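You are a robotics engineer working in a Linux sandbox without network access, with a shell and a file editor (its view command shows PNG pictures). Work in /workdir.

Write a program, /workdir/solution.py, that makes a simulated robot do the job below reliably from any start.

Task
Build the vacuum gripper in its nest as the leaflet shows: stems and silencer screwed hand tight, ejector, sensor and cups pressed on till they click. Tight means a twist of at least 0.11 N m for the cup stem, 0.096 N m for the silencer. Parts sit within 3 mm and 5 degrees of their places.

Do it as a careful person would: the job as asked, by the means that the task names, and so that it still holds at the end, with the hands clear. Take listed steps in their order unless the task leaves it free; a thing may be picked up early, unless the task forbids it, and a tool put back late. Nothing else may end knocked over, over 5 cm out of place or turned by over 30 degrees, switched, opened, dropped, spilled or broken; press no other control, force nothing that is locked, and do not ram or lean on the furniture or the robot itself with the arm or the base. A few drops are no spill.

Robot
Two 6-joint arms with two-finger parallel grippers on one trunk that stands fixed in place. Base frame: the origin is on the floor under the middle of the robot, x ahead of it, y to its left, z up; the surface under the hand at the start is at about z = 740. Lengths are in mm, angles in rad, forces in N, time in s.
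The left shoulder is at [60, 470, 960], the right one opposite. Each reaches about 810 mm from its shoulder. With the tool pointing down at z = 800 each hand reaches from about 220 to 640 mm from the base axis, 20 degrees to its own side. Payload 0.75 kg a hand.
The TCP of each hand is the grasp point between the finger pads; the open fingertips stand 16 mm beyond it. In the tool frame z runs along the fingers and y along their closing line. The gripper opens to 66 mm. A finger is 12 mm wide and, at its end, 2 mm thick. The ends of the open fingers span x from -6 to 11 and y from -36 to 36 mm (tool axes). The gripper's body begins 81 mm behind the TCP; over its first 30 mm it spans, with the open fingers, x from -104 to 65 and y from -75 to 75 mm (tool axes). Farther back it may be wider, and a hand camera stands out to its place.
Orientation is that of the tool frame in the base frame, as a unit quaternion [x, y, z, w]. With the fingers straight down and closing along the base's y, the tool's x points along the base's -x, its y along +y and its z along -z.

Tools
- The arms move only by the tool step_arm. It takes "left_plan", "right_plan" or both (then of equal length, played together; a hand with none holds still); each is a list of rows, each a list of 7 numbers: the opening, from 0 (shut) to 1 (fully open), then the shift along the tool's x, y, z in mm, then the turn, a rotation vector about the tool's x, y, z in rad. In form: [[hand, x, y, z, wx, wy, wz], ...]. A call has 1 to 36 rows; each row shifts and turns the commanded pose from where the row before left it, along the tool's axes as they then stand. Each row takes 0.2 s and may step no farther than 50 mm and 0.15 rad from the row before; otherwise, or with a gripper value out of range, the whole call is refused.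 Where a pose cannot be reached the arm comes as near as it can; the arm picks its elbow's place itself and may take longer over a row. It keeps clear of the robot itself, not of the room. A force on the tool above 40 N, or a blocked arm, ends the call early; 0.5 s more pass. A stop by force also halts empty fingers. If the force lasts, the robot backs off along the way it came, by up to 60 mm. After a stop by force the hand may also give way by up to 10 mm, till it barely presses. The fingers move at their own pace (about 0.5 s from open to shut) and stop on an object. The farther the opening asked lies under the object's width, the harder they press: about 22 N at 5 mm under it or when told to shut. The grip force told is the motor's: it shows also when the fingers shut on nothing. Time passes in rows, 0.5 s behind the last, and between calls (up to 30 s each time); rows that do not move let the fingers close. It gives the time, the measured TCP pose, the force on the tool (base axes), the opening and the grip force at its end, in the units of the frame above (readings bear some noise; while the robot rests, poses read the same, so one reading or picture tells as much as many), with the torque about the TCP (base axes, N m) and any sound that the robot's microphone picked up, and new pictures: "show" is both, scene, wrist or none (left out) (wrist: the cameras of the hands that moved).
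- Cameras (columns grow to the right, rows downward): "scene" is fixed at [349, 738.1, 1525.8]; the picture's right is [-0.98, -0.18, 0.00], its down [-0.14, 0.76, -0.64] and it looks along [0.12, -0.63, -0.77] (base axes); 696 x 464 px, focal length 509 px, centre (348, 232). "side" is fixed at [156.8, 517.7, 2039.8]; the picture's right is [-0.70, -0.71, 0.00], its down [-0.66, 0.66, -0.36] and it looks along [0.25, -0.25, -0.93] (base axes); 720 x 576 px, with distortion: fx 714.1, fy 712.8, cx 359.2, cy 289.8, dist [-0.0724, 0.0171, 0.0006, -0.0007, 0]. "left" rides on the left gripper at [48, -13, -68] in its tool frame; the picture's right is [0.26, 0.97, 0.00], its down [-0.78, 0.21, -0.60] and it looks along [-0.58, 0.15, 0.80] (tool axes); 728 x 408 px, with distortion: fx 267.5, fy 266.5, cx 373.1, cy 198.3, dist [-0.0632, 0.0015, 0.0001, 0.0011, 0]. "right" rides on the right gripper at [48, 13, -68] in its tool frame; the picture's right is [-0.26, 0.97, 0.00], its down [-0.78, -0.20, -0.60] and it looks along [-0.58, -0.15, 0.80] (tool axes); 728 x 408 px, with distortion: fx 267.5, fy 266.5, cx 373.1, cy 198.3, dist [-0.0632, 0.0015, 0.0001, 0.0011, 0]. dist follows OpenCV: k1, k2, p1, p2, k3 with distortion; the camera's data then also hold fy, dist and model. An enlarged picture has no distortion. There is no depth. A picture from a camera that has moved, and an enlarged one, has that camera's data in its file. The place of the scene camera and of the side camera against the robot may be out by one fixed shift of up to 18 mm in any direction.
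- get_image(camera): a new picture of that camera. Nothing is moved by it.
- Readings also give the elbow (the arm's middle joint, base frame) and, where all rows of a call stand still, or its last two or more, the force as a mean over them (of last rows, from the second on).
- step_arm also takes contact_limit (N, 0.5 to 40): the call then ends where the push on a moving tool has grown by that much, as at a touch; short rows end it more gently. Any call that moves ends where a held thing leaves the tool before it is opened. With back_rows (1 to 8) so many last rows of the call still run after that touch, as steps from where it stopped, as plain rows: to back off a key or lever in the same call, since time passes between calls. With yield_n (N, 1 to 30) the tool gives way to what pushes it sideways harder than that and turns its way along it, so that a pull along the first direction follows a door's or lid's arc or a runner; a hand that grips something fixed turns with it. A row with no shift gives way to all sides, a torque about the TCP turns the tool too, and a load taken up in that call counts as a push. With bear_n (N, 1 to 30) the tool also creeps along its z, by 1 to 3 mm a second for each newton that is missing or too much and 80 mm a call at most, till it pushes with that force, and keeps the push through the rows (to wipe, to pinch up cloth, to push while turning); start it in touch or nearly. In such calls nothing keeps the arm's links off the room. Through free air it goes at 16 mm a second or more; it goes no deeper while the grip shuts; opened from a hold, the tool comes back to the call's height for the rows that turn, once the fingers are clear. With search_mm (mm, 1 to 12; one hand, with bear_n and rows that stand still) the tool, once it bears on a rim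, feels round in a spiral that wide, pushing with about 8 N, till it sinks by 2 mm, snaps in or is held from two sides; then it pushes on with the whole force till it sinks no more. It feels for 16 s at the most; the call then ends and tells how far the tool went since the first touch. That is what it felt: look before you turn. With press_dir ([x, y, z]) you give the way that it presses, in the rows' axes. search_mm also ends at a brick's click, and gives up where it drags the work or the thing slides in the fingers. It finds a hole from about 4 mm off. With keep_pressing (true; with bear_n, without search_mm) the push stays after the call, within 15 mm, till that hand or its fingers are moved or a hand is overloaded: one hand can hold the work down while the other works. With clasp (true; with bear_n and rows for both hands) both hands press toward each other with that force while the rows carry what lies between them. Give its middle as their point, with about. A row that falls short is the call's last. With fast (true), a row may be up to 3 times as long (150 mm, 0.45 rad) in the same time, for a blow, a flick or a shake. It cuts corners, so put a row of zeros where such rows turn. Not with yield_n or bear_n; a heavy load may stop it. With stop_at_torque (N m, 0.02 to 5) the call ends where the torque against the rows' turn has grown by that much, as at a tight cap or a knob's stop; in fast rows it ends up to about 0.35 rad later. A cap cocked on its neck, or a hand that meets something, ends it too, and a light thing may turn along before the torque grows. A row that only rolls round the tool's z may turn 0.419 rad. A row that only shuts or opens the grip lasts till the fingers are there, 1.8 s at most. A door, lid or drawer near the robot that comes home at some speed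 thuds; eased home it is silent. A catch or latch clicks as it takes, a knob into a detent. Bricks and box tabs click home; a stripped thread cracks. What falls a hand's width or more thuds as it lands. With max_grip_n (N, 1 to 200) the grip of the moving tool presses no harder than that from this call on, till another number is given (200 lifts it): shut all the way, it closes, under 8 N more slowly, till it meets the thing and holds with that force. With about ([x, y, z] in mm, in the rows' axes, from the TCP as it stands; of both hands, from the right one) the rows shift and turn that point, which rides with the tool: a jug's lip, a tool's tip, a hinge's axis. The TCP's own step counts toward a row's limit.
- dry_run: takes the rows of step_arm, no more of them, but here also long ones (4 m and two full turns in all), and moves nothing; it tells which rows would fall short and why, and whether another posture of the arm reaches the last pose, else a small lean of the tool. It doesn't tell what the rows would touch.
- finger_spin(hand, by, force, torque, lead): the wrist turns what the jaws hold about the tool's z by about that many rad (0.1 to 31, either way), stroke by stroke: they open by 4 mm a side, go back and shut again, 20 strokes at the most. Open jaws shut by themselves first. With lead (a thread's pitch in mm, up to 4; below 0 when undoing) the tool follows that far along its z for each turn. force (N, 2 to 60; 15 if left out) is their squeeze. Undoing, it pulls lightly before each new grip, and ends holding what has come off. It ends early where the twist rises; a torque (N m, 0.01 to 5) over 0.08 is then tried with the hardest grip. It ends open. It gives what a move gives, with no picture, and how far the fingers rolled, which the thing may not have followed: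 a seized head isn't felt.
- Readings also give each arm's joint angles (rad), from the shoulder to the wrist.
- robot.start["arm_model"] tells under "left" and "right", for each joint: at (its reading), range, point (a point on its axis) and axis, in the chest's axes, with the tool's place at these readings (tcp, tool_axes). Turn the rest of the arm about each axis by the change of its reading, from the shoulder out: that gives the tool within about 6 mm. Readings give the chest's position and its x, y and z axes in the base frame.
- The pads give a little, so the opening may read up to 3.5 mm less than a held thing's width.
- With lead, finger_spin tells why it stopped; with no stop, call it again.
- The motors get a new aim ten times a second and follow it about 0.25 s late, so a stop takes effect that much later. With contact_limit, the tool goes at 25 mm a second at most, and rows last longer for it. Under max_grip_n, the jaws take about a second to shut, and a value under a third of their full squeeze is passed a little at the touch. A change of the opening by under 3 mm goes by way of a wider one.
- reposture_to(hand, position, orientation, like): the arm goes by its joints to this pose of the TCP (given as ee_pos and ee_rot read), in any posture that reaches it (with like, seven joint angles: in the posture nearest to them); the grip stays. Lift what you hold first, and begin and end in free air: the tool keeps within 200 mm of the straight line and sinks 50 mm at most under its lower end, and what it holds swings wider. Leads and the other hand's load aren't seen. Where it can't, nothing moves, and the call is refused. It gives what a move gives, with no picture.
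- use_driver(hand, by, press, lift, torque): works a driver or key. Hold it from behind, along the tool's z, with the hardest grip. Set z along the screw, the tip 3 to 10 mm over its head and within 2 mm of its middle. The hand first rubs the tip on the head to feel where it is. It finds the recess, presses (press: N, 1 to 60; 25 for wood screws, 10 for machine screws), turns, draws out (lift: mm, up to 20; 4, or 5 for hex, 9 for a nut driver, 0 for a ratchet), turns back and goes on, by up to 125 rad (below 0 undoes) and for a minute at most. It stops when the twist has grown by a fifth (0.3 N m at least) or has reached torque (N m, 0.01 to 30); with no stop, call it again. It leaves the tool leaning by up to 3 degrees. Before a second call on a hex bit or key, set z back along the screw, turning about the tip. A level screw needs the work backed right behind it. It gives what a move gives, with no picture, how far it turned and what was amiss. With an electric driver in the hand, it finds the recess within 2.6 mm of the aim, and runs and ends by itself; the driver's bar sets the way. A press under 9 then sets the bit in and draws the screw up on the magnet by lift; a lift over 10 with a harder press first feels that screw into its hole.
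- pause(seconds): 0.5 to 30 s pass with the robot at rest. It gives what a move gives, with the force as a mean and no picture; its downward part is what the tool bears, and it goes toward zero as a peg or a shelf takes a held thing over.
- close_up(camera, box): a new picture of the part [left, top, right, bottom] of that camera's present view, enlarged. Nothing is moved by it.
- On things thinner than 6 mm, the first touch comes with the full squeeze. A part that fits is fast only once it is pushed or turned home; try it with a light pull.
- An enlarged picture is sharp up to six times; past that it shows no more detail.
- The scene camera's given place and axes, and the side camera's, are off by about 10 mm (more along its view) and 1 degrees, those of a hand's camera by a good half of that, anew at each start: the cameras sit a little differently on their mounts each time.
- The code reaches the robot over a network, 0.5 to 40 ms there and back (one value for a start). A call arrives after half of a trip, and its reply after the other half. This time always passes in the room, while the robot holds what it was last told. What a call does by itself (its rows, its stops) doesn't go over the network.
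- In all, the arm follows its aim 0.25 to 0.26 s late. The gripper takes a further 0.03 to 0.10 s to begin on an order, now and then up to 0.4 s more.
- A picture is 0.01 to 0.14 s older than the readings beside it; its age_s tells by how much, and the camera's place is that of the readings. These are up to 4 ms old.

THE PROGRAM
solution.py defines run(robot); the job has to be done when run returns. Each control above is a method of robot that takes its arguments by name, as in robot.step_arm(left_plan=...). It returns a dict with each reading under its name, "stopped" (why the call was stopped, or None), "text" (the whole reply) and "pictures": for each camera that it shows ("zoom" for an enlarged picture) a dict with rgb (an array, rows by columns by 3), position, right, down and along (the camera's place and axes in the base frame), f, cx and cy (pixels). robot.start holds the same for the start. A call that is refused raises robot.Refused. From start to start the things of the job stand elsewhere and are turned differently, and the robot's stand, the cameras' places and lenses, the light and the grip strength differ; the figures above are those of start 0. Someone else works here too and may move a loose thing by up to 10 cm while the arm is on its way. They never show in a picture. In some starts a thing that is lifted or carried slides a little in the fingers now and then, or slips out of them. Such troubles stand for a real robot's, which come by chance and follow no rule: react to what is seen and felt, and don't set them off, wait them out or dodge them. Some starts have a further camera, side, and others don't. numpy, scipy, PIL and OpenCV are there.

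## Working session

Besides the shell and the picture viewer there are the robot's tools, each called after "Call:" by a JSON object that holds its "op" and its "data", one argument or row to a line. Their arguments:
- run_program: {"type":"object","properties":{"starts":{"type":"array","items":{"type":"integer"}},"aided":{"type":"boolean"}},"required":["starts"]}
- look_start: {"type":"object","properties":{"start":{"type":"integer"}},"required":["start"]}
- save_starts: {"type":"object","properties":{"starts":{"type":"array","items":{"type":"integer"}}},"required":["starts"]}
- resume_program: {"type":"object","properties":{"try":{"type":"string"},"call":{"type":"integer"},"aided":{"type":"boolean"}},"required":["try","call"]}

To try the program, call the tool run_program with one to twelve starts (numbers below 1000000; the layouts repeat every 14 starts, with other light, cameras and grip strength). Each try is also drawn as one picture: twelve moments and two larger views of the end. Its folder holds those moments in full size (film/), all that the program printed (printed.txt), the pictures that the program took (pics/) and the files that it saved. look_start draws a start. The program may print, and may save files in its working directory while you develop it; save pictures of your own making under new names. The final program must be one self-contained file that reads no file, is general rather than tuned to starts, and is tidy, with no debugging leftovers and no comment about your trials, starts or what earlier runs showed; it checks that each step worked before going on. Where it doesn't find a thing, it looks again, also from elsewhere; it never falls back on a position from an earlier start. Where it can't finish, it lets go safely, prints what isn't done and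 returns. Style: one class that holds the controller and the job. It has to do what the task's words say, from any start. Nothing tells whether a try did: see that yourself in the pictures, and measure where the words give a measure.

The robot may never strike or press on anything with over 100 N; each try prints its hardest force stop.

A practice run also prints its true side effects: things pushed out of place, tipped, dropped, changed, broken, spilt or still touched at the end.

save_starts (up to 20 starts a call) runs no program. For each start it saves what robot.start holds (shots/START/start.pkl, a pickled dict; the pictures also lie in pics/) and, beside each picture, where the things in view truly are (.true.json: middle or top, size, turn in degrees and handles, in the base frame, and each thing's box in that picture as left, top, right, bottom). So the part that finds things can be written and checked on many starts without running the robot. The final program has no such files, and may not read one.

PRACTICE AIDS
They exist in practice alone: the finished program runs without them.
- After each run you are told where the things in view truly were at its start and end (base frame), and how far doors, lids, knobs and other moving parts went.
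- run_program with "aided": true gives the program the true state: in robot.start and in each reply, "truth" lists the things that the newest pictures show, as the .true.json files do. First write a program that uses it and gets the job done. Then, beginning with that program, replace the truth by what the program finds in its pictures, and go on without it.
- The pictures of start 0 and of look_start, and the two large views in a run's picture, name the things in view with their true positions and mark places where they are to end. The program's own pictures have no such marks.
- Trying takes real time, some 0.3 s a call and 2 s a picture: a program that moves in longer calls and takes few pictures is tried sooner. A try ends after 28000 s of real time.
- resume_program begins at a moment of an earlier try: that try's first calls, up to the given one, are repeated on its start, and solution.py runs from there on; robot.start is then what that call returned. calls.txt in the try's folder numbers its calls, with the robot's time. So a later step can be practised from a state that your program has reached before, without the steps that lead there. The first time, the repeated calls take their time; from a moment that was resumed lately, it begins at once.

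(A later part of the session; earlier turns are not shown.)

```bash
cd /workdir; cat > dev/short.sh <<'E'
#!/bin/bash
# compact view of a run's dev.txt
sed -E 's/ dH \[[^]]*\]//; s/ frame \[.*\] y(-?[0-9]+) t([0-9]+) z.*/ F y\1 t\2/; s/ z\[[^]]*\]//; s/(fram|sile|ejec|sens|stem|cup):([0-9.]+)\/[0-9.]+\/([0-9]+)/\1:\2/g' "$@"
E
chmod +x dev/short.sh; dev/short.sh runs/026_start0/dev.txt | grep -v "CHECKPOINT held\|identify\|fingers\|senses" | cut -c1-170; grep jump runs/026_start0/moves.txt | cut -c1-200 | head -24
```

```text
#19 t22 calibrated left fram:0.97 fram:0.87 fram:1.00 fram:0.96 [0.0 0.2 -0.2 1.5 2.3 -3.9] [515.1 144.0 794.0 0.0 0.0 -0.6] [524, 150, 771] y-90 t0
#34 t39 calibrated right fram:0.95 fram:0.96 fram:0.97 fram:0.99 [0.0 0.1 0.3 -4.0 -0.1 -1.1] [536.3 138.2 793.9 0.0 0.0 -0.8] [524, 150, 771] y-90 t0
#34 t39 CHECKPOINT silencer [0. 0.] real 55
#40 t46  take left lean 0 turn -40
#49 t57  taken w 16.5 sile:0.72 sile:0.69 [-0.8 0.6 -10.1 0.5 0.5 53.3] [-0.4 -0.5 -1.7] [541, 382, 814] y-95 t0
#49 t57  engage lean 0 [-100.0 0.0 100.0]
#53 t61   mouth fram:1.00 sile:0.77 fram:0.74 tip [-2.7 -3.1 16.3] tilt [-0.5 -0.6] dF [0.2 0.0 0.0] ft 0.7 [522, 147, 829] y-80 t0
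#56 t64   mouth sile:0.71 fram:0.66 tip [0.6 0.8 5.3] tilt [-0.4 -0.7] dF [-0.4 -0.4 0.7] ft 0.6 [525, 150, 818] y-80 t0
#60 t67   aim 1.82 in 4
#61 t67   mouth sile:0.71 fram:0.65 tip [-0.1 -2.4 0.9] tilt [-0.5 0.1] dF [0.5 0.6 -0.2] ft 0.6 [524, 148, 814] y-80 t0
#65 t71   aim 2.24 in 4
#66 t71   mouth sile:0.68 fram:0.62 tip [0.9 -0.1 2.2] tilt [-0.5 -0.6] dF [-0.2 0.0 -0.5] ft 0.6 [525, 150, 814] y-80 t1
#67 t72   aim 0.50 in 1
#69 t74   mouth sile:0.73 fram:0.64 tip [-0.2 -0.2 -3.0] tilt [-0.6 -0.1] dF [0.0 0.3 0.5] ft 0.7 [524, 150, 810] y-80 t0
#92 t140   screw 4.31 turns 12 8 1 2 0 4 1 0 1 2 5 3 11 16 17
#99 t148   height 0.27 fram:1.00 fram:0.65 sile:0.75 [524, 150, 806] y-81 t0 F y-91 t0
#101 t152 CHECKPOINT ejector [ 0. 43.] real 221
#105 t156  take left lean 0 turn -40
#114 t166  taken w 20.6 ejec:0.85 ejec:0.87 [0.6 -0.6 0.9 -0.1 -0.1 -0.2] [-0.1 -0.2 -1.5] [544, 435, 818] y-95 t0
#114 t166  engage lean 0 [-100.0 -52.0 -4.0]
#118 t170   mouth fram:0.99 ejec:0.86 fram:0.69 tip [-2.3 -2.9 18.0] tilt [-0.3 -0.2] dF [0.2 -0.5 0.8] ft 0.3 [523, 190, 831] y-135 t0
#121 t173   mouth ejec:0.86 fram:0.71 tip [0.7 0.9 4.5] tilt [-0.3 -0.1] dF [-0.8 -0.8 0.1] ft 0.3 [525, 192, 818] y-135 t0
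#125 t177   aim 1.61 in 4
#126 t177   mouth ejec:0.86 fram:0.66 tip [-1.0 -0.7 3.2] tilt [0.2 -0.2] dF [-0.6 1.5 0.1] ft 0.2 [523, 192, 816] y-135 t0
#130 t180   aim 1.82 in 4
#131 t180   mouth ejec:0.85 fram:0.69 tip [0.7 -0.1 3.9] tilt [-0.3 -0.5] dF [1.3 -0.5 0.1] ft 0.3 [525, 192, 817] y-135 t0
#135 t184   aim 0.58 in 4
#137 t185   mouth ejec:0.85 fram:0.69 tip [0.1 0.2 -3.1] tilt [0.2 -0.1] dF [-0.5 0.0 -0.3] ft 0.4 [524, 193, 810] y-135 t0
#141 t190    !! step_arm snap None
#141 t190   press True 4 [-0.6 0.5 -11.2] [5.2, -2.0, 12.7]
#148 t197   height -0.75 fram:0.98 fram:0.70 ejec:0.79 [524, 193, 800] y-134 t0 F y-90 t0
#150 t202 CHECKPOINT sensor [  0. -43.] real 300
#154 t206  take left lean 0 turn -16
#166 t219  taken w 16.6 sens:0.68 sens:0.87 [0.7 -0.4 0.8 -0.3 -0.6 0.2] [0.2 -0.5 -1.5] [536, 327, 820] y-95 t1
#166 t219  engage lean 0 [-100.0 0.0 100.0]
#170 t222   mouth fram:0.97 sens:0.83 fram:0.82 tip [-2.2 -2.7 18.3] tilt [-0.4 0.1] dF [0.9 -1.0 1.2] ft 0.0 [521, 104, 830] y-96 t0
#173 t225   mouth sens:0.85 fram:0.76 tip [0.2 -0.7 5.2] tilt [0.2 -0.2] dF [-0.7 0.2 -0.9] ft 0.2 [524, 106, 818] y-96 t1
#177 t229   aim 0.93 in 4
#178 t229   mouth sens:0.85 fram:0.77 tip [0.1 -0.1 2.2] tilt [0.2 -0.2] dF [-0.1 -0.1 -0.1] ft 0.3 [524, 106, 815] y-96 t1
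#182 t233   aim 0.46 in 4
#184 t234   mouth sens:0.87 fram:0.74 tip [-0.2 0.2 -1.6] tilt [-1.4 0.6] dF [-0.2 0.2 0.2] ft 0.2 [523, 107, 811] y-96 t1
#187 t236   mouth fram:0.96 sens:0.88 fram:0.79 tip [1.6 -1.1 9.0] tilt [-1.8 1.0] dF [0.1 -0.3 0.4] ft 0.1 [525, 106, 822] y-96 t2
#190 t238   mouth sens:0.85 fram:0.79 tip [0.5 -0.3 5.5] tilt [-1.5 0.7] dF [0.4 -0.7 1.0] ft 0.2 [524, 106, 819] y-96 t2
#191 t240   aim 1.91 in 1
#192 t240   mouth sens:0.89 fram:0.75 tip [1.2 -0.9 0.7] tilt [-1.9 1.1] dF [-0.5 0.4 -0.7] ft 0.2 [524, 106, 813] y-96 t2
#192 t240   aim 0.32 in 0
#194 t242   mouth sens:0.88 fram:0.76 tip [-0.1 0.2 -1.5] tilt [-1.4 0.6] dF [0.0 -0.2 -0.4] ft 0.2 [523, 107, 811] y-96 t1
#197 t244   mouth fram:0.99 sens:0.90 fram:0.77 tip [1.8 -2.0 13.2] tilt [-2.2 0.4] dF [0.1 -0.2 0.4] ft 0.7 [525, 105, 826] y-96 t2
#199 t246   mouth sens:0.86 fram:0.73 tip [-0.7 0.1 3.4] tilt [-2.0 0.1] dF [0.1 0.4 0.0] ft 0.8 [522, 107, 816] y-96 t2
#203 t250   aim 0.64 in 4
#205 t252   mouth sens:0.89 fram:0.76 tip [-0.0 0.0 -6.3] tilt [-4.3 2.4] dF [-0.0 -0.5 -0.2] ft 0.4 [523, 108, 806] y-96 t5
#208 t256    !! step_arm snap None
#208 t256   press True 3 [0.0 -0.1 -4.5] [-5.5, 3.9, 10.4]
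#215 t262   height 0.87 fram:0.99 fram:0.60 sens:0.90 [523, 108, 802] y-95 t3 F y-90 t0
#217 t267 CHECKPOINT stem [ 49. -78.] real 398
#221 t270  take left lean 25 turn -84
#230 t284  taken w 20.8 stem:0.76 stem:0.72 [0.0 -0.5 0.8 0.4 -0.6 -0.4] [-0.6 0.3 -0.2] [394, 384, 824] y-101 t0
#230 t284  engage lean 25 [-48.0 20.0 48.0]
#234 t289   mouth fram:0.84 stem:0.74 fram:0.54 tip [-2.0 -4.0 15.6] tilt [-0.6 0.2] dF [-1.0 0.9 0.9] ft 0.6 [570, 68, 831] y-22 t0
#239 t293   mouth stem:0.73 fram:0.64 tip [-0.0 -0.5 5.3] tilt [-0.7 -0.0] dF [-1.0 0.1 -0.6] ft 0.8 [571, 72, 819] y-21 t0
#242 t296   aim 1.15 in 3
#243 t296   mouth stem:0.73 fram:0.64 tip [0.3 -1.0 5.8] tilt [-0.8 0.1] dF [0.8 0.1 1.0] ft 0.7 [572, 71, 821] y-22 t0
#247 t299   aim 0.83 in 4
#248 t299   mouth stem:0.73 fram:0.50 tip [0.5 -1.8 5.9] tilt [-0.6 0.5] dF [-0.3 -0.3 -0.4] ft 0.5 [572, 70, 821] y-22 t0
#252 t302   aim 1.00 in 4
#254 t304   mouth stem:0.72 fram:0.67 tip [0.2 -0.2 -2.4] tilt [-0.4 0.1] dF [0.1 0.1 0.6] ft 0.6 [572, 72, 813] y-22 t0
#317 t489   screw 6.59 turns 5 8 2 6 5 4 3 9 6 4 5 3 6 7 7 9 0 10 9 20 6 18 5 24 11 18 7 19 11 19 8 17 12 22 15 19 9 21
#324 t496   height -0.45 fram:1.00 fram:0.42 stem:0.72 [572, 71, 807] y-26 t0 F y-91 t0
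#324 t496 TROUBLE the stem is not home yet
#326 t500 CHECKPOINT stem [ 49. -78.] real 668
#330 t502   height -0.34 fram:1.00 fram:0.43 stem:0.70 [572, 71, 807] y-26 t0 F y-91 t0
#334 t510   screw 6.86 turns 18 22
#341 t519   height 0.28 fram:0.93 fram:0.59 stem:0.72 [572, 71, 807] y-26 t0 F y-91 t0
#3 jump right 0.7s lag [0.5 21.0 7.3 1.5 -0.9 -0.5] moved [0.0 0.0 0.0 0.0 0.0 0.0] trim [0.0 0.0 0.0 0.0 0.0 0.0] fr [1.0 1.0 1.0 1.0 1.0 1.0]
#5 jump left 0.7s lag [-0.3 14.6 6.8 1.1 2.4 -1.3] moved [0.2 -0.2 0.2 -0.4 -0.4 0.1] trim [0.0 0.0 0.0 0.0 0.0 0.0] fr [1.0 1.0 1.0 1.0 1.0 1.0]
#7 jump left 0.7s lag [4.7 19.6 -0.9 -3.5 5.6 9.0] moved [0.0 0.1 0.3 -0.1 -2.0 0.0] trim [2.1 -4.3 -1.5 -6.2 -0.1 7.2] fr [1.0 1.0 1.0 1.0 1.0 1.0]
#11 jump left 1.5s lag [-1.2 7.2 12.2 -0.7 -2.4 -3.0] moved [0.2 -0.4 -0.0 0.1 2.4 0.1] trim [1.4 1.7 -2.1 2.2 -0.3 -4.8] fr [1.0 1.0 1.0 1.0 1.0 1.0]
#14 jump left 0.9s lag [-0.7 6.1 2.9 2.6 1.9 -2.9] moved [0.0 0.1 -0.2 1.5 1.7 0.6] trim [1.9 0.1 3.4 -0.3 -4.9 1.8] fr [1.0 1.0 1.0 1.0 1.0 1.0]
#17 jump left 0.9s lag [-1.0 5.6 0.5 -1.1 7.2 -3.4] moved [0.4 0.7 -0.3 -5.9 -0.1 3.7] trim [-3.4 0.1 0.4 2.4 0.5 -5.2] fr [1.0 1.0 1.0 1.0 1.0 1.0]
#20 jump left 1.4s lag [-6.3 15.9 -2.2 13.7 6.9 -19.1] moved [-0.3 -0.7 2.6 8.7 -4.4 -9.9] trim [-3.6 -8.4 -2.4 11.4 -3.1 -14.6] fr [1.0 1.0 1.0 1.0 1.0 1.0]
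#22 jump right 0.7s lag [1.9 16.2 8.0 3.4 -2.4 2.4] moved [0.1 -0.3 0.3 -0.2 -0.5 0.1] trim [1.3 -5.0 2.3 1.0 -4.8 0.1] fr [1.0 1.0 1.0 1.0 1.0 1.0]
#26 jump right 1.6s lag [3.7 2.3 26.2 -1.5 -8.9 1.5] moved [-0.4 0.6 -5.8 0.6 0.1 -0.2] trim [6.3 -4.0 12.1 1.4 -9.1 -1.1] fr [1.0 1.0 1.0 1.0 1.0 1.0]
#29 jump right 0.9s lag [-3.1 3.6 10.2 -2.0 0.5 -5.2] moved [0.4 0.8 -0.5 -1.9 1.5 2.7] trim [-5.5 -3.7 10.3 1.6 -7.2 -7.8] fr [1.0 1.0 1.0 1.0 1.0 1.0]
#32 jump right 1.0s lag [4.1 9.5 -1.1 7.1 7.6 -3.3] moved [-0.9 -1.2 -5.3 3.5 4.8 -6.9] trim [6.6 2.4 -1.3 2.5 -0.1 0.5] fr [1.0 1.0 1.0 1.0 1.0 1.0]
#35 jump right 1.4s lag [-2.0 5.9 3.1 -5.6 3.3 2.6] moved [0.6 1.7 0.9 1.1 2.0 -1.6] trim [-4.5 -1.5 3.7 -2.4 -6.5 -0.4] fr [1.0 1.0 1.0 1.0 1.0 1.0]
#37 jump left 0.8s lag [3.6 2.4 9.5 -1.7 -2.0 1.9] moved [-0.2 -0.1 -0.1 0.0 0.8 -0.1] trim [2.1 -3.2 1.6 -2.1 -3.0 4.2] fr [1.0 1.0 1.0 1.0 1.0 1.0]
#41 jump left 1.7s lag [1.9 3.2 18.2 -6.1 -5.9 6.0] moved [-0.1 1.6 -3.4 -0.0 2.4 -0.1] trim [-0.7 -2.0 4.4 -3.2 -4.2 4.2] fr [1.0 1.0 1.0 1.0 1.0 1.0]
#50 jump left 1.2s lag [-1.2 36.7 11.1 -2.6 -1.1 -3.6] moved [-0.0 -0.5 0.7 0.1 -3.0 -0.0] trim [0.3 1.2 -3.0 -3.4 0.3 0.3] fr [1.0 1.0 1.0 1.0 0.9 0.9]
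#96 jump left 0.7s lag [-1.8 52.2 -10.0 3.4 18.1 -5.4] moved [0.2 -0.8 -0.3 0.1 -4.2 0.1] trim [-0.5 12.0 -15.1 -0.3 17.7 -0.8] fr [1.1 1.0 0.8 0.7 0.5 1.0]
#102 jump left 1.1s lag [-1.8 45.0 3.7 3.0 6.3 0.8] moved [0.2 -0.9 3.8 0.5 -6.4 0.1] trim [-0.5 5.2 -7.2 1.3 5.7 4.6] fr [1.1 1.0 0.6 0.7 0.5 1.0]
#106 jump left 1.3s lag [-0.9 31.2 4.1 -0.3 1.9 -3.1] moved [0.1 -2.4 4.7 1.6 -4.9 -0.9] trim [-3.7 -2.4 1.0 -2.4 -2.3 -4.9] fr [1.1 1.0 0.6 0.7 0.5 1.0]
#115 jump left 1.1s lag [-3.0 36.5 13.2 -0.1 -2.8 -1.6] moved [-0.1 -0.1 -0.5 -0.4 -0.0 -0.7] trim [-1.5 1.2 1.6 -0.1 -3.0 0.9] fr [1.1 1.0 0.7 0.7 0.5 1.0]
#145 jump left 0.7s lag [-1.0 36.4 19.8 -0.0 -8.6 2.7] moved [0.0 -0.5 -3.2 -0.8 5.2 0.0] trim [0.6 -1.7 7.4 0.3 -8.3 3.9] fr [1.1 1.0 0.8 0.5 0.5 1.0]
#151 jump left 1.0s lag [-1.9 37.3 16.3 0.2 -4.8 -2.3] moved [-0.2 0.1 2.3 0.2 -7.9 -0.0] trim [-0.3 -0.5 3.4 0.2 -3.7 0.7] fr [1.1 1.0 0.8 0.5 0.7 0.9]
#155 jump left 1.0s lag [2.7 30.0 7.2 -1.4 -2.1 2.0] moved [-0.2 -0.2 0.2 -0.1 -0.2 -0.1] trim [-0.2 -3.6 5.5 -0.2 -7.3 4.1] fr [1.1 1.0 0.8 0.5 0.7 0.9]
#167 jump left 1.0s lag [-3.4 35.7 14.0 3.0 -3.7 -7.6] moved [1.1 -0.3 -0.1 -4.0 0.8 3.5] trim [-2.0 -0.0 3.1 1.5 -3.7 -4.1] fr [1.1 1.0 0.6 0.5 0.6 0.7]
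#212 jump left 0.8s lag [-1.5 35.5 20.1 4.0 -6.8 -2.2] moved [0.2 0.4 -10.5 -0.0 9.8 1.0] trim [-0.3 -5.1 0.7 2.6 -6.5 -0.3] fr [1.0 1.0 0.7 0.5 0.6 0.7]
```

```bash
cd /workdir; ls; wc -l dev/*.py; cat dev/part2.py
```

```text
dev
logs
pics
runs
shots
solution.py
start0
view
    26 dev/bot.py
    42 dev/bundle_frame.py
    16 dev/data.py
    26 dev/dbg.py
    81 dev/exp.py
  1333 dev/final.py
    27 dev/fing.py
    30 dev/fing2.py
    29 dev/fing3.py
   359 dev/geo.py
   101 dev/harness.py
   135 dev/job0.py
    28 dev/kin.py
    32 dev/kinfit.py
    25 dev/meas.py
    16 dev/mont.py
   642 dev/part1.py
   691 dev/part2.py
    21 dev/pd.py
    42 dev/plan0.py
    33 dev/prof.py
    24 dev/rec.py
    21 dev/stiff.py
    23 dev/t1.py
   161 dev/things.py
   163 dev/vis.py
  4127 total

# ---------------------------------------------------------------- finding parts and planning the hand's place

CLEAR_Z = 895.  # the fingertips travel at this height or above
SIGHT = np.array([-np.sin(22 * DEG), 0, np.cos(22 * DEG)])  # the camera's line just past the fingertips
AREAS = dict(red=(300, 4000), green=(40, 400), warm=(150, 1600), blue=(2500, 40000))
LEANS = np.arange(0, 46, 5) * DEG
TURNS = np.arange(-100, 101, 4) * DEG
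FRAME_POSTS = [(x, y, 22) for x in (-49, -16, 16, 49) for y in (-78, 78)] + [(0, y, 29) for y in (-43, 0, 43)]


def lookout(arm, point, distance, turn=0., lean=0.):
    """A pose whose camera has a point in view. Where that is too far, the hand leans more and stays farther back."""
    for _ in range(30):
        R = facing(bearing(arm, point) + turn, lean)
        T = pose(R, point - R @ (arm.drawn_mount[:3, 3] + distance * SIGHT))
        if easy(arm, T):
            return T
        lean, distance, turn = min(lean + 3 * DEG, 40 * DEG), distance + 6, turn * .96
    raise RuntimeError('the hand cannot look there')


def patches(view, eye, colour, z):
    """Patches of a colour, of a part's size and not printed on paper, as they would lie at the height z."""
    mask = cv2.morphologyEx((colour_map(view, colour) > .5).astype(np.uint8), cv2.MORPH_CLOSE, np.ones((3, 3)))
    count, labels, stats, centres = cv2.connectedComponentsWithStats(mask)
    found = []
    for k in range(1, count):
        ray, across, down = rays(view, centres[k] + [[0, 0], [1, 0], [0, 1]]) @ eye[:3, :3].T
        far = (z - eye[2, 3]) / min(ray[2], -1e-3)
        area = stats[k, 4] * far ** 2 * np.linalg.norm(np.cross(across - ray, down - ray))
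        if ray[2] < -.3 and AREAS[colour][0] < area < AREAS[colour][1]:
            own = labels == k
            around = cv2.dilate(own.astype(np.uint8), np.ones((13, 13))) > mask
            fringe = colour == 'warm' and colour_map(view, 'red')[around].mean() > .12
            if colour_map(view, 'white')[around].mean() < .25 and not fringe:
                found.append(Record(at=eye[:3, 3] + far * ray, ray=ray, area=area, colour=colour,
                                    yellow=colour_map(view, 'yellow')[own].mean() > .3))
    return found


def find_frame(view, eye, blockers):
    """The frame's pose in the camera's axes, with nothing known but that it lies level at its usual height."""
    fits = []
    for patch in sorted(patches(view, eye, 'blue', FRAME_Z - 5), key=lambda patch: -patch.area)[:2]:
        for yaw in np.arange(-60, 91, 30) * DEG:
            guess = centred(view, FRAME, inv(eye) @ pose(rot(UP * yaw), (*patch.at[:2], FRAME_Z)), 'blue', 70)
            fits.append(fit_pose(view, FRAME, guess, sigmas(20, (4, 4, 15)), blockers, 2., 'blue', 25))
    return max(fits, key=lambda fit: fit.count * fit.share ** 2, default=None)


def over_frame(frame, point, margin):
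    return (abs(apply(inv(frame), point)[:2]) < np.array([64, 93]) + margin).all()


def opening_for(kind):
    return 2 * kind.radius + 15


def room(arm, kind, base, lean, posts):
    """For each of TURNS, how far the open hand keeps from other things and from the leaflet's side of the table
    when it holds a part there; negative where the arm does not get there easily."""
    hand, back = hand_points(arm, opening_for(kind)), max(arm.frame[0, 3] + 70, base[0] + 50)
    out = np.full(len(TURNS), -1.)
    for k, turn in enumerate(TURNS):
        T = gripping(kind, base, bearing(arm, base) + turn, lean)
        if easy(arm, T) and easy(arm, raised(T, 5)):
            P = apply(T, hand)
            out[k] = min(clearance(P, posts), (back + .5 * (P[:, 2] - TABLE_Z) - P[:, 0]).min())
    return out


def grasp(arm, kind, base, lean, posts):
    """The best yaw to take a part with at that lean, or None."""
    free = room(arm, kind, base, lean, posts)
    free = minimum_filter1d(free, 3, mode='constant')
    if free.max() > 4:
        return bearing(arm, base) + TURNS[np.argmax(np.where(free > 4, np.minimum(free, 12) - 2 * abs(TURNS), -99))]
    return None


def stances(arm, kind, base, posts):
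    """The ways to fit a part at base, best first: a lean, the yaws that the hand can swing between,
    and the yaw from which its camera sees the hole."""
    ways = []
    for lean in LEANS[LEANS >= kind.lean]:
        free = np.flatnonzero(room(arm, kind, base, lean, posts) > 3)
        for run in np.split(free, np.flatnonzero(np.diff(free) > 1) + 1):
            if len(run) > 4:
                yaws = bearing(arm, base) + TURNS[run]
                eyes = [apply(gripping(kind, base, yaw, lean), arm.mount[:3, 3]) for yaw in yaws]
                sight = [min(clearance(spaced(eye, base + UP * (kind.mouth - kind.seat), 3), posts), 14) for eye in eyes]
                best = np.argmax(sight - 4 * abs(yaws - yaws.mean()) - 20 * (np.minimum(run - run[0], run[-1] - run) < 2))
                sector = min(np.ptp(yaws), TURN if kind.tight else 60 * DEG)
                ways.append(Record(lean=lean, low=yaws[0], high=yaws[-1], yaw=yaws[best], worth=sector - 2.5 * lean))
    return sorted(ways, key=lambda way: -way.worth)


def bareness(view, eye, blockers, spot):
    """How far the table round a spot is seen to be bare."""
    taken = np.max([colour_map(view, name) for name in ('dark', 'blue', 'red', 'warm')], axis=0)
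    for radius in range(5, 61, 5):
        P = apply(inv(eye), spot + radius * circle(radius, 4)[0])
        if not in_sight(view, P, blockers).all() or sample(taken, project(view, P)).max() > .7:
            return radius - 5
    return 60


def standing(arm, base, yaw):
    """The tool's pose at that yaw with the held part upright at base."""
    T = pose(t=base) @ inv(arm.held.T)
    return swung(T, base, UP * (yaw - yaw_of(T)))


def line(arm, start, goal, mm):
    """Joint readings along a straight way of the tool."""
    turn, shift = rotvec(goal[:3, :3] @ start[:3, :3].T), goal[:3, 3] - start[:3, 3]
    n = int(max(np.linalg.norm(shift) / mm, np.linalg.norm(turn) / .08)) + 1
    return [solve(arm, pose(rot(turn * s) @ start[:3, :3], start[:3, 3] + shift * s)) for s in np.arange(1, n + 1) / n]


def route(arm, goal):
    """Joint readings along a way that goes up, over and down."""
    def lifted(T):
        return raised(T, max(0, CLEAR_Z - apply(T, PAD)[2]))

    start = tool(arm, arm.aim)
    up, over = lifted(start), lifted(goal)
    a, b = solve(arm, up), solve(arm, over)
    n = int(max(np.linalg.norm(up[:3, 3] - over[:3, 3]) / 42, np.linalg.norm(untwist(inv(up) @ over)[3:]) / .125,
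                abs(a - b).max() / .2)) + 1
    across = [solve(arm, lifted(tool(arm, q))) for q in np.linspace(a, b, n + 1)[1:]]
    return line(arm, start, up, 30) + across + line(arm, over, goal, 25)


def pushing(arm, q, point, force):
    """The joints' torques that push a point of the tool down."""
    return -force * jacobian(arm, q + arm.offsets, point)[2] / 1000


# ---------------------------------------------------------------- the controller and the job

class Assembler:
    PARKS = dict(left=(330, 380, 960), right=(330, -260, 960))
    SEARCH = dict(left=[(570, 390), (420, 390), (420, 210), (570, 540), (420, 540), (290, 380), (570, 150), (400, 20)],
                  right=[(500, -110), (400, 0), (570, -260), (420, -260), (290, -60), (600, -20)])

    def __init__(self, robot):
        self.robot = robot
        self.left, self.right = arm_of('left', robot.start), arm_of('right', robot.start)
        self.heard = ''
        self.slots = []
        self.hints = dict.fromkeys(('silencer', 'ejector', 'sensor'), self.SEARCH['left'][0])
        self.hints.update(stem=self.SEARCH['left'][1], cup=self.SEARCH['right'][0])

    # ------------------------------------------------------------ moving

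    def call(self, control, **arguments):
        try:
            reply = getattr(self.robot, control)(**arguments)
        except self.robot.Refused as refusal:
            raise RuntimeError(f'{control} was refused: {refusal}') from None
        if 'left_ee_pos' in reply:
            take_readings(self.left, reply)
            take_readings(self.right, reply)
        self.heard += str(reply.get('heard', ''))
        return reply

    def jump(self, arm, q):
        """Go by the joints through free air, which also makes the arm's command known exactly."""
        arm.trim = arm.trim / 2
        T = read(arm, q - slack(arm, q)[0])
        reply = self.call('reposture_to', hand=arm.name, position=T[:3, 3].tolist(),
                          orientation=Rotation.from_matrix(T[:3, :3]).as_quat().tolist(), like=np.insert(q, 2, 0).tolist())
        arm.command, arm.aim, arm.sense, arm.astray = T, arm.q, np.zeros(6), False
        self.check(arm, reply)

    @staticmethod
    def check(arm, reply):
        if reply['stopped']:
            arm.command, arm.aim, arm.sense = read(arm, arm.q - slack(arm, arm.q)[0]), arm.q, np.zeros(6)
            arm.astray = True
            raise RuntimeError(f'the {arm.name} arm stopped: {reply["stopped"]}')

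    def play(self, arm, steps, free=True, fast=False):
        """Go through steps of (joint readings, opening or None, joint torques to add). Each command leads its joint
        by what weight and friction hold it back. A move that is free of contact also teaches how much that is."""
        rows, before, stride = [], arm.q, 2.5 if fast else 1
        for q, opening, torque in steps:
            arm.opening = arm.opening if opening is None else opening
            arm.sense, arm.aim = np.clip(arm.sense + (q - arm.aim) / .0015, -1, 1), q
            middle, half = slack(arm, q)
            goal = read(arm, q - middle + arm.sense * half + torque / STIFFNESS)
            way = untwist(inv(arm.command) @ goal)
            for left in range(int(max(np.linalg.norm(way[:3]) / 49.5, np.linalg.norm(way[3:]) / .149) / stride) + 1, 0, -1):
                row = untwist(inv(arm.command) @ goal) / left
                row = np.r_[row[:3].round(1), row[3:].round(4)]
                rows.append([float(arm.opening / 66), *row.tolist()])
                arm.command = arm.command @ twist(row)
        for k in range(0, len(rows), 36):
            self.check(arm, self.call('step_arm', fast=fast, **{arm.name + '_plan': rows[k:k + 36]}))
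        if free:
            learn(arm, before)

    def travel(self, arm, goal, opening=None):
        if apply(tool(arm), PAD)[2] > CLEAR_Z - 75:
            self.jump(arm, arm.q)
        self.play(arm, [(q, opening, 0) for q in route(arm, goal)])

    def move(self, arm, goal, opening=None, mm=12.):
        self.play(arm, [(q, opening, 0) for q in line(arm, tool(arm, arm.aim), goal, mm)])

    def creep(self, arm, goal, rows=1, opening=None, torque=0, free=True):
        """Go a little way from where the arm is to these joint readings; joints with no way to go are left slack."""
        arm.aim, arm.sense = arm.q, np.zeros(6)
        self.play(arm, [(q, opening, torque) for q in np.linspace(arm.q, goal, rows + 1)[1:]], free)

    def grip(self, arm, openings):
        self.play(arm, [(arm.aim, opening, 0) for opening in openings], free=False)

    def settle(self, arm, point, goal, within):
        """Bring a point of the tool to a goal nearby."""
        for _ in range(4):
            miss = goal - apply(tool(arm), point)
            if flat(miss) < within and abs(miss[2]) < 1.5 * within:
                break
            q = solve(arm, shifted(tool(arm), miss)) if flat(miss) > 2.5 else inch(arm, point, goal)
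            self.creep(arm, q, int(np.linalg.norm(miss) / 4) + 1)

    def rise(self, arm, mm):
        start = tool(arm)
        arm.aim, arm.sense = arm.q, np.zeros(6)
        way = line(arm, start, raised(start, mm / 3), 4) + line(arm, raised(start, mm / 3), raised(start, mm), 14)
        self.play(arm, [(q, None, 0) for q in way])

    def sink(self, arm, point, mm):
        """Lower a point of the tool by the shoulder alone, which keeps it to a line and presses but lightly."""
        q = arm.q.copy()
        q[1] -= mm / jacobian(arm, q + arm.offsets, point)[2, 1]
        self.creep(arm, q, int(abs(mm) / 1.5) + 1, free=mm < 0)

    def park(self, arm):
        point = np.array(self.PARKS[arm.name], float)
        goal = pose(facing(bearing(arm, point), 0), point)
        if arm.astray:
            self.jump(arm, solve(arm, goal))
        elif np.linalg.norm(tool(arm)[:3, 3] - point) > 30:
            self.travel(arm, goal, None if arm.held else 66)

    def visit(self, arm, goal):
        """Take a picture from a pose, with the other arm out of the way."""
        self.park(self.right if arm is self.left else self.left)
        self.travel(arm, goal, None if arm.held else 66)
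        return self.look(arm)

    # ------------------------------------------------------------ seeing

    def look(self, arm):
        return view_of(self.call('get_image', camera=arm.name)['pictures'][arm.name])

    def zoom(self, arm, points):
        """An enlarged picture that holds these points (camera axes)."""
        u = project(arm.lens, points)
        box = np.clip(np.r_[u.min(0) - 3, u.max(0) + 3], 0, np.tile(arm.lens.size, 2))
        if (box[2:] - box[:2]).min() < 10:
            raise RuntimeError('the place is out of the picture')
        return view_of(self.call('close_up', camera=arm.name, box=[int(x) for x in box])['pictures']['zoom'])

    def zoom_on(self, arm, kind, T, margin, below=0):
        r = kind.radius + margin
        return self.zoom(arm, apply(T, corners_of((-r, r), (-r, r), (-5 - below, kind.height + 3))))

    def fitted(self, but):
        """The filled slots, other than those on the axis of one."""
        return [slot for slot in self.slots if slot.filled and (but is None or flat(slot.at - but.at) > 1)]

    def hulls(self, frame, but=None):
        """The parts on the frame, as solids."""
        return [planes for slot in self.fitted(but) for planes in placed(slot.kind.hull, frame @ pose(t=slot.at))]

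    def posts(self, arm, but=None):
        """The parts on the frame, as upright cylinders."""
        return [(*apply(arm.frame, slot.at)[:2], radius, FRAME_Z + slot.at[2] + top)
                for slot in self.fitted(but) for radius, top in slot.kind.posts]

    def see_fingers(self, arm, view):
        fit = fit_pose(view, fingers(arm.width), inv(arm.mount), sigmas(6, .7), (), .7, 'dark', 14)
        if fit.share < .75:
            return None
< truncated lines 326-433 >
...--------- fetching

    def find(self, arm, kind, point):
        """Look for a loose part of that kind round a point. Gives where it stands and what is around it, or None."""
        view = self.visit(arm, lookout(arm, np.array([*point[:2], HOLDER_Z]), 290))
        eye = camera(arm)
        loose = [patch for colour in ('red', 'green', 'warm') for patch in patches(view, eye, colour, HOLDER_Z + 20)
                 if not over_frame(arm.frame, patch.at, 5) and not self.on_frame(arm, eye, patch)]
        likely = [patch for patch in loose if patch.colour == kind.colour and patch.yellow == (kind is EJECTOR)]
        for patch in sorted(likely, key=lambda patch: flat(patch.at[:2] - point[:2]))[:6]:
            base = self.identify(arm, kind, patch)
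            if base is not None:
                posts = [(*other.at[:2], 20 if other.colour == 'red' else 13, HOLDER_Z + 33) for other in loose if other is not patch]
                posts += [(*apply(arm.frame, (x, y, 0))[:2], r, FRAME_Z) for x, y, r in FRAME_POSTS]
                return Record(kind=kind, base=base, posts=posts + self.posts(arm))
        return None

    def on_frame(self, arm, eye, patch):
        """Whether a patch is one of the parts already fitted."""
        return any(crossed(planes, eye[:3, 3], patch.at[None], 6, 2)[0] for planes in self.hulls(arm.frame))

    def identify(self, arm, kind, patch):
        """Where the part of a patch stands, in a holder or on the table, if it is of that kind."""
        def guess(kind, z):
            top = z + (27 if kind is SENSOR else .6 * kind.height)
            return inv(camera(arm)) @ pose(t=patch.at + patch.ray * (top - patch.at[2]) / patch.ray[2] + UP * (z - top))

        rivals = [(other, HOLDER_Z + 1) for other in (STEM, SILENCER) if kind in (STEM, SILENCER)] or [(kind, HOLDER_Z + 1)]
        rivals += [(CUP, TABLE_Z)] * (kind is CUP)
        close = self.zoom_on(arm, kind, guess(kind, HOLDER_Z), 12)
        fits = [fit_part(close, other, guess(other, z), sigmas((6, 6, 3), (1.5, 1.5, 15)), own_blockers(arm), 10) for other, z in rivals]
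        best = np.argmax([fit.merit for fit in fits])
        return apply(camera(arm), fits[best].T[:3, 3]) if rivals[best][0] is kind and fits[best].score > .5 else None

    def take(self, arm, part, lean, yaw):
        kind, base = part.kind, part.base
        self.travel(arm, raised(gripping(kind, base, yaw, lean), 45), 56)
        guess = inv(camera(arm)) @ pose(t=base)
        fit = fit_part(self.zoom_on(arm, kind, guess, 14), kind, guess, sigmas((8, 8, 3), (1, 1, 15)), own_blockers(arm), 12)
        if fit.score < .5:
            raise RuntimeError(f'the {kind.name} is no longer there')
        seen = camera(arm) @ fit.T
        goal = gripping(kind, seen[:3, 3], yaw, lean)
        self.move(arm, raised(goal, 32), opening_for(kind))
        self.settle(arm, kind.pad, apply(raised(goal, 32), kind.pad), 2.5)
        self.move(arm, raised(goal, 4), mm=8)
        self.settle(arm, kind.pad, apply(goal, kind.pad), .8)
        held = Record(kind=kind, T=inv(tool(arm)) @ seen, origin=seen[:3, 3], yaw=yaw)
        self.grip(arm, [0, 0, 0])
        if not 1.3 * kind.radius < arm.width < 2 * kind.radius + 2:
            raise RuntimeError(f'the fingers missed the {kind.name}')
        arm.held = held
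        self.rise(arm, 55)
        self.see_held(arm, self.zoom_on(arm, kind, inv(arm.mount) @ held.T, 10), 6)

    def let_go(self, arm, kind):
        self.creep(arm, arm.q, 2, free=False)
        arm.held = None
        self.grip(arm, np.linspace(arm.width, opening_for(kind), 4)[[1, 2, 3, 3]])
        self.rise(arm, 42)

    def set_down(self, arm, base, yaw):
        kind, foot = arm.held.kind, arm.held.T[:3, 3]
        self.travel(arm, standing(arm, base + UP * (kind.spigot + 15), yaw))
        self.see_held(arm, self.zoom_on(arm, kind, inv(arm.mount) @ arm.held.T, 10), 8)
        self.move(arm, standing(arm, base + UP * (kind.spigot + 10), yaw))
        self.settle(arm, foot, base + UP * (kind.spigot + 6), 1)
        self.sink(arm, foot, kind.spigot + 10)
        self.let_go(arm, kind)

    def bring(self, arm, part, lean):
        """Stand a cup on a bare spot where the left hand can take it at that lean. Gives the spot, or None."""
        leans = (own for own in LEANS if grasp(arm, CUP, part.base, own, part.posts) is not None)
        first = next(leans, None)
        if first is None:
            return None
        middle = np.array([380., 0., TABLE_Z])
        view = self.visit(arm, lookout(arm, middle + (40, 0, 0), 380))
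        spots = [middle + (x, y, 0) for x in range(-80, 61, 20) for y in range(-100, 121, 20)]
        bare = [bareness(view, camera(arm), own_blockers(arm), spot) for spot in spots]
        order = sorted(range(len(spots)), key=lambda k: flat(spots[k] - middle) - 5 * bare[k])
        for own in (first, *leans):
            for spot in [spots[k] for k in order if bare[k] >= 35][:15]:
                yaw = grasp(arm, CUP, spot, own, part.posts)
                if yaw is not None and grasp(self.left, CUP, spot, lean, part.posts) is not None:
                    self.take(arm, part, own, grasp(arm, CUP, part.base, own, part.posts))
                    self.set_down(arm, spot, yaw)
                    return spot
        return None

    def fetch(self, slot):
        """Get a part for a slot into the left hand."""
        kind, left = slot.kind, self.left
        ways = stances(left, kind, apply(left.frame, slot.at), self.posts(left, slot))[:1 if kind is CUP else 6]
        if not ways:
            raise RuntimeError('the place is out of reach')
        hint = np.array(self.hints[kind.name][:2])
        looks = [(arm, np.array(point, float)) for arm in (left, self.right) for point in self.SEARCH[arm.name]]
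        looks.sort(key=lambda look: flat(look[1] - hint))
        looks.insert(0, (looks[0][0], hint))
        for _ in range(len(looks) + 2):
            arm, point = looks.pop(0)
            looks.append((arm, point))
            part = self.find(arm, kind, point)
            if part is None:
                continue
            if part.base[2] > TABLE_Z + 9:
                self.hints[kind.name] = part.base
            base = part.base if arm is left else apply(left.frame @ inv(arm.frame), part.base) + (10, -15, 0)
            for way in ways:
                yaw = grasp(left, kind, base, way.lean, part.posts)
                if yaw is not None and arm is left:
                    slot.way = way
                    return self.take(left, part, way.lean, yaw)
                if yaw is not None:
                    looks.insert(0, (left, base))
                    break
            else:
                spot = self.bring(arm, part, ways[0].lean) if kind is CUP else None
                looks.insert(0, (self.right if arm is left else left, part.base) if spot is None else (left, spot))
        raise RuntimeError(f'no {kind.name} is found within reach')

    # ------------------------------------------------------------ fitting

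    def engage(self, arm, slot):
        """Put the held part's spigot into its hole, or the held cup over its barb."""
        kind, way = slot.kind, slot.way
        mouth = np.array([*slot.at[:2], kind.mouth])

        def tip():
            return apply(arm.held.T, -UP * kind.spigot)

        def hover(frame, gap):
            return standing(arm, apply(frame, mouth) + UP * (kind.spigot + gap), way.yaw)

        self.park(self.right)
        self.travel(arm, hover(arm.frame, 18))
        frame = self.see_mouth(arm, slot)
        for offset in ((0, 0), (1, 0), (-1, 0), (0, 1), (0, -1), (0, 0)):
            if tilt_of(inv(frame) @ tool(arm) @ arm.held.T) > 2.5 * DEG:
                self.move(arm, hover(frame, 12))
            aside = rot(UP * way.yaw) @ (*offset, 0)
            self.settle(arm, tip(), apply(frame, mouth) + aside + UP * 4.5, 1.5)
            for _ in range(3):
                frame = self.see_mouth(arm, slot, frame)
                if self.aim_at(arm, tip(), apply(frame, mouth) + aside) < .7:
                    break
            self.sink(arm, tip(), apply(tool(arm), tip())[2] - apply(frame, mouth)[2] + 5.5)
            frame = self.see_mouth(arm, slot, frame)
            miss = apply(inv(frame) @ tool(arm), tip()) - mouth
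            if miss[2] < -1.8 and flat(miss) < 2:
                slot.filled = True
                return
            self.sink(arm, tip(), -6)
            frame = self.see_mouth(arm, slot)
        raise RuntimeError(f'the {kind.name} does not go in')

    def aim_at(self, arm, point, goal):
        """Bend the wrist so that lowering the shoulder will bring a point of the tool to a goal.
        Gives how far it would have missed before."""
        misses = []
        for _ in range(4):
            q = inch(arm, point, goal)
            q[1] = arm.q[1]
            misses.append(flat(apply(tool(arm, q), point) - apply(tool(arm), point)))
            if misses[-1] < .35:
                break
            self.creep(arm, q)
        return misses[0]

    def screw(self, arm, slot, seat):
        """Turn the part clockwise in strokes, till the twist stays above what is asked."""
        kind, way, fast = slot.kind, slot.way, bool(slot.way.lean < 8 * DEG)

        def swing(start, end, opening, force):
            count = int(abs(end - start) / (.28 if fast else .14)) + 1
            qs = [solve(arm, gripping(kind, seat + 3 * UP, yaw, way.lean)) for yaw in np.linspace(start, end, count + 1)[1:]]
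            return [(q, opening, pushing(arm, q, kind.pad, force)) for q in qs]

        start, high = way.yaw if arm.held else way.high, 0
        limit = slot.turned + 6.5 * TURN
        while slot.turned < limit:
            steps = [(arm.aim, 0, 0)] * 3
            pieces = int((start - way.low) / (60 * DEG)) + 1 if slot.turned + start - way.low > 3.3 * TURN else 1
            yaws = np.linspace(start, way.low, pieces + 1)
            for a, b in zip(yaws, yaws[1:]):
                self.play(arm, steps + swing(a, b, 0, 1), False, fast)
                steps, slot.turned = [], slot.turned + a - b
                if arm.width < kind.radius:
                    raise RuntimeError(f'the {kind.name} is not in the fingers')
                high = high + 1 if arm.twist > kind.tight + .04 else 0
                if high >= 2 and slot.turned > 3 * TURN:
                    return True
            arm.held, start = None, way.high
            self.play(arm, [(arm.aim, opening_for(kind), 0)] * 2 + swing(way.low, way.high, None, 0), True, fast)
        return False

    def press(self, arm, point, most, travel):
        """Push a point of the tool down ever harder, till something clicks. Tells whether it did."""
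        start = apply(tool(arm), point)
        for force in np.linspace(most / 6, most, 6):
            now = apply(tool(arm), point)
            if 'snap' in self.heard or start[2] - now[2] > travel:
                break
            q = inch(arm, point, np.r_[start[:2], now[2] - .5])
            self.creep(arm, q, 3, torque=pushing(arm, q, point, force), free=False)
        return 'snap' in self.heard

    def push_on(self, arm, top, way, most, travel, opening):
        """Press on a place with the ends of the fingers."""
        ends, R = np.array([3., 0., 16.]), facing(way.yaw, way.lean)
        self.travel(arm, pose(R, top + UP * 15 - R @ ends), opening)
        self.settle(arm, ends, top + UP * 6, 1)
        self.aim_at(arm, ends, top)
        self.sink(arm, ends, 7)
        clicked = self.press(arm, ends, most, travel)
        self.creep(arm, arm.q, 2, free=False)
        self.rise(arm, 30)
        return clicked

    def inspect(self, arm, slot):
        """Go where the slot is in view, and measure its part's height."""
        self.park(self.right)
        self.travel(arm, raised(gripping(slot.kind, apply(arm.frame, slot.at), slot.way.yaw, slot.way.lean), 45), 56)
        return self.height_of(arm, slot)

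    def fit(self, slot):
        """One go at a slot, from whatever state it is in."""
        arm, kind = self.left, slot.kind
        height = self.inspect(arm, slot) if slot.filled else None
        if height is None:
            if not arm.held:
                self.fetch(slot)
            self.heard, slot.fast, slot.turned = '', False, 0
            self.engage(arm, slot)
            if kind.tight:
                axis = apply(tool(arm), arm.held.T[:3, 3])
                slot.fast = self.screw(arm, slot, axis - 3.5 * UP)
            else:
                slot.fast = self.press(arm, arm.held.T[:3, 3], kind.force, kind.mouth - kind.seat + kind.spigot + 2)
            self.let_go(arm, kind)
        elif kind.tight:
            goal = gripping(kind, slot.seat + 3 * UP, slot.way.high, slot.way.lean)
            self.move(arm, raised(goal, 32), opening_for(kind))
            self.move(arm, goal, mm=8)
            slot.fast = self.screw(arm, slot, slot.seat)
            self.let_go(arm, kind)
        else:
            top = slot.seat + UP * (kind.height + height - 4 * (kind is CUP))
            slot.fast = self.push_on(arm, top, slot.way, kind.force + 6, height + 6, 8) or slot.fast
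        height = self.inspect(arm, slot)
        if height is None or height > 1.2 or not slot.fast:
            raise RuntimeError(f'the {kind.name} is not home yet')
        slot.done = True

    def recover(self):
        """Get both hands into free air. A part that is in its hole stays there."""
        for arm in (self.left, self.right):
            if arm.held and (arm.width < arm.held.kind.radius or any(slot.filled and not slot.done for slot in self.slots)):
                arm.held = None
            if apply(tool(arm), PAD)[2] < CLEAR_Z - 40:
                self.creep(arm, arm.q, 3, None if arm.held else min(max(arm.width + 14, 30), 66), free=False)
                self.rise(arm, CLEAR_Z - apply(tool(arm), PAD)[2])
            if arm.astray:
                self.jump(arm, arm.q)

    def persist(self, work, *arguments):
        """Try a piece of work some times over. Tells whether it was done."""
        for _ in range(5):
            try:
                self.recover()
                work(*arguments)
                return True
            except RuntimeError as trouble:
                print('Trouble:', trouble)
        return False

    def finish(self):
        for arm in (self.left, self.right):
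            if arm.held:
                self.set_down(arm, arm.held.origin, arm.held.yaw)
            self.park(arm)

    def run(self):
        if self.slots or self.persist(self.survey):
            for slot in self.slots:
                if not slot.done and not self.persist(self.fit, slot):
                    break
        self.persist(self.finish)
        missing = [slot.kind.name for slot in self.slots if not slot.done] if self.slots else ['all parts']
        print('Not fitted: ' + ', '.join(missing) if missing else 'The vacuum gripper is built.')


def run(robot):
    Assembler(robot).run()
```

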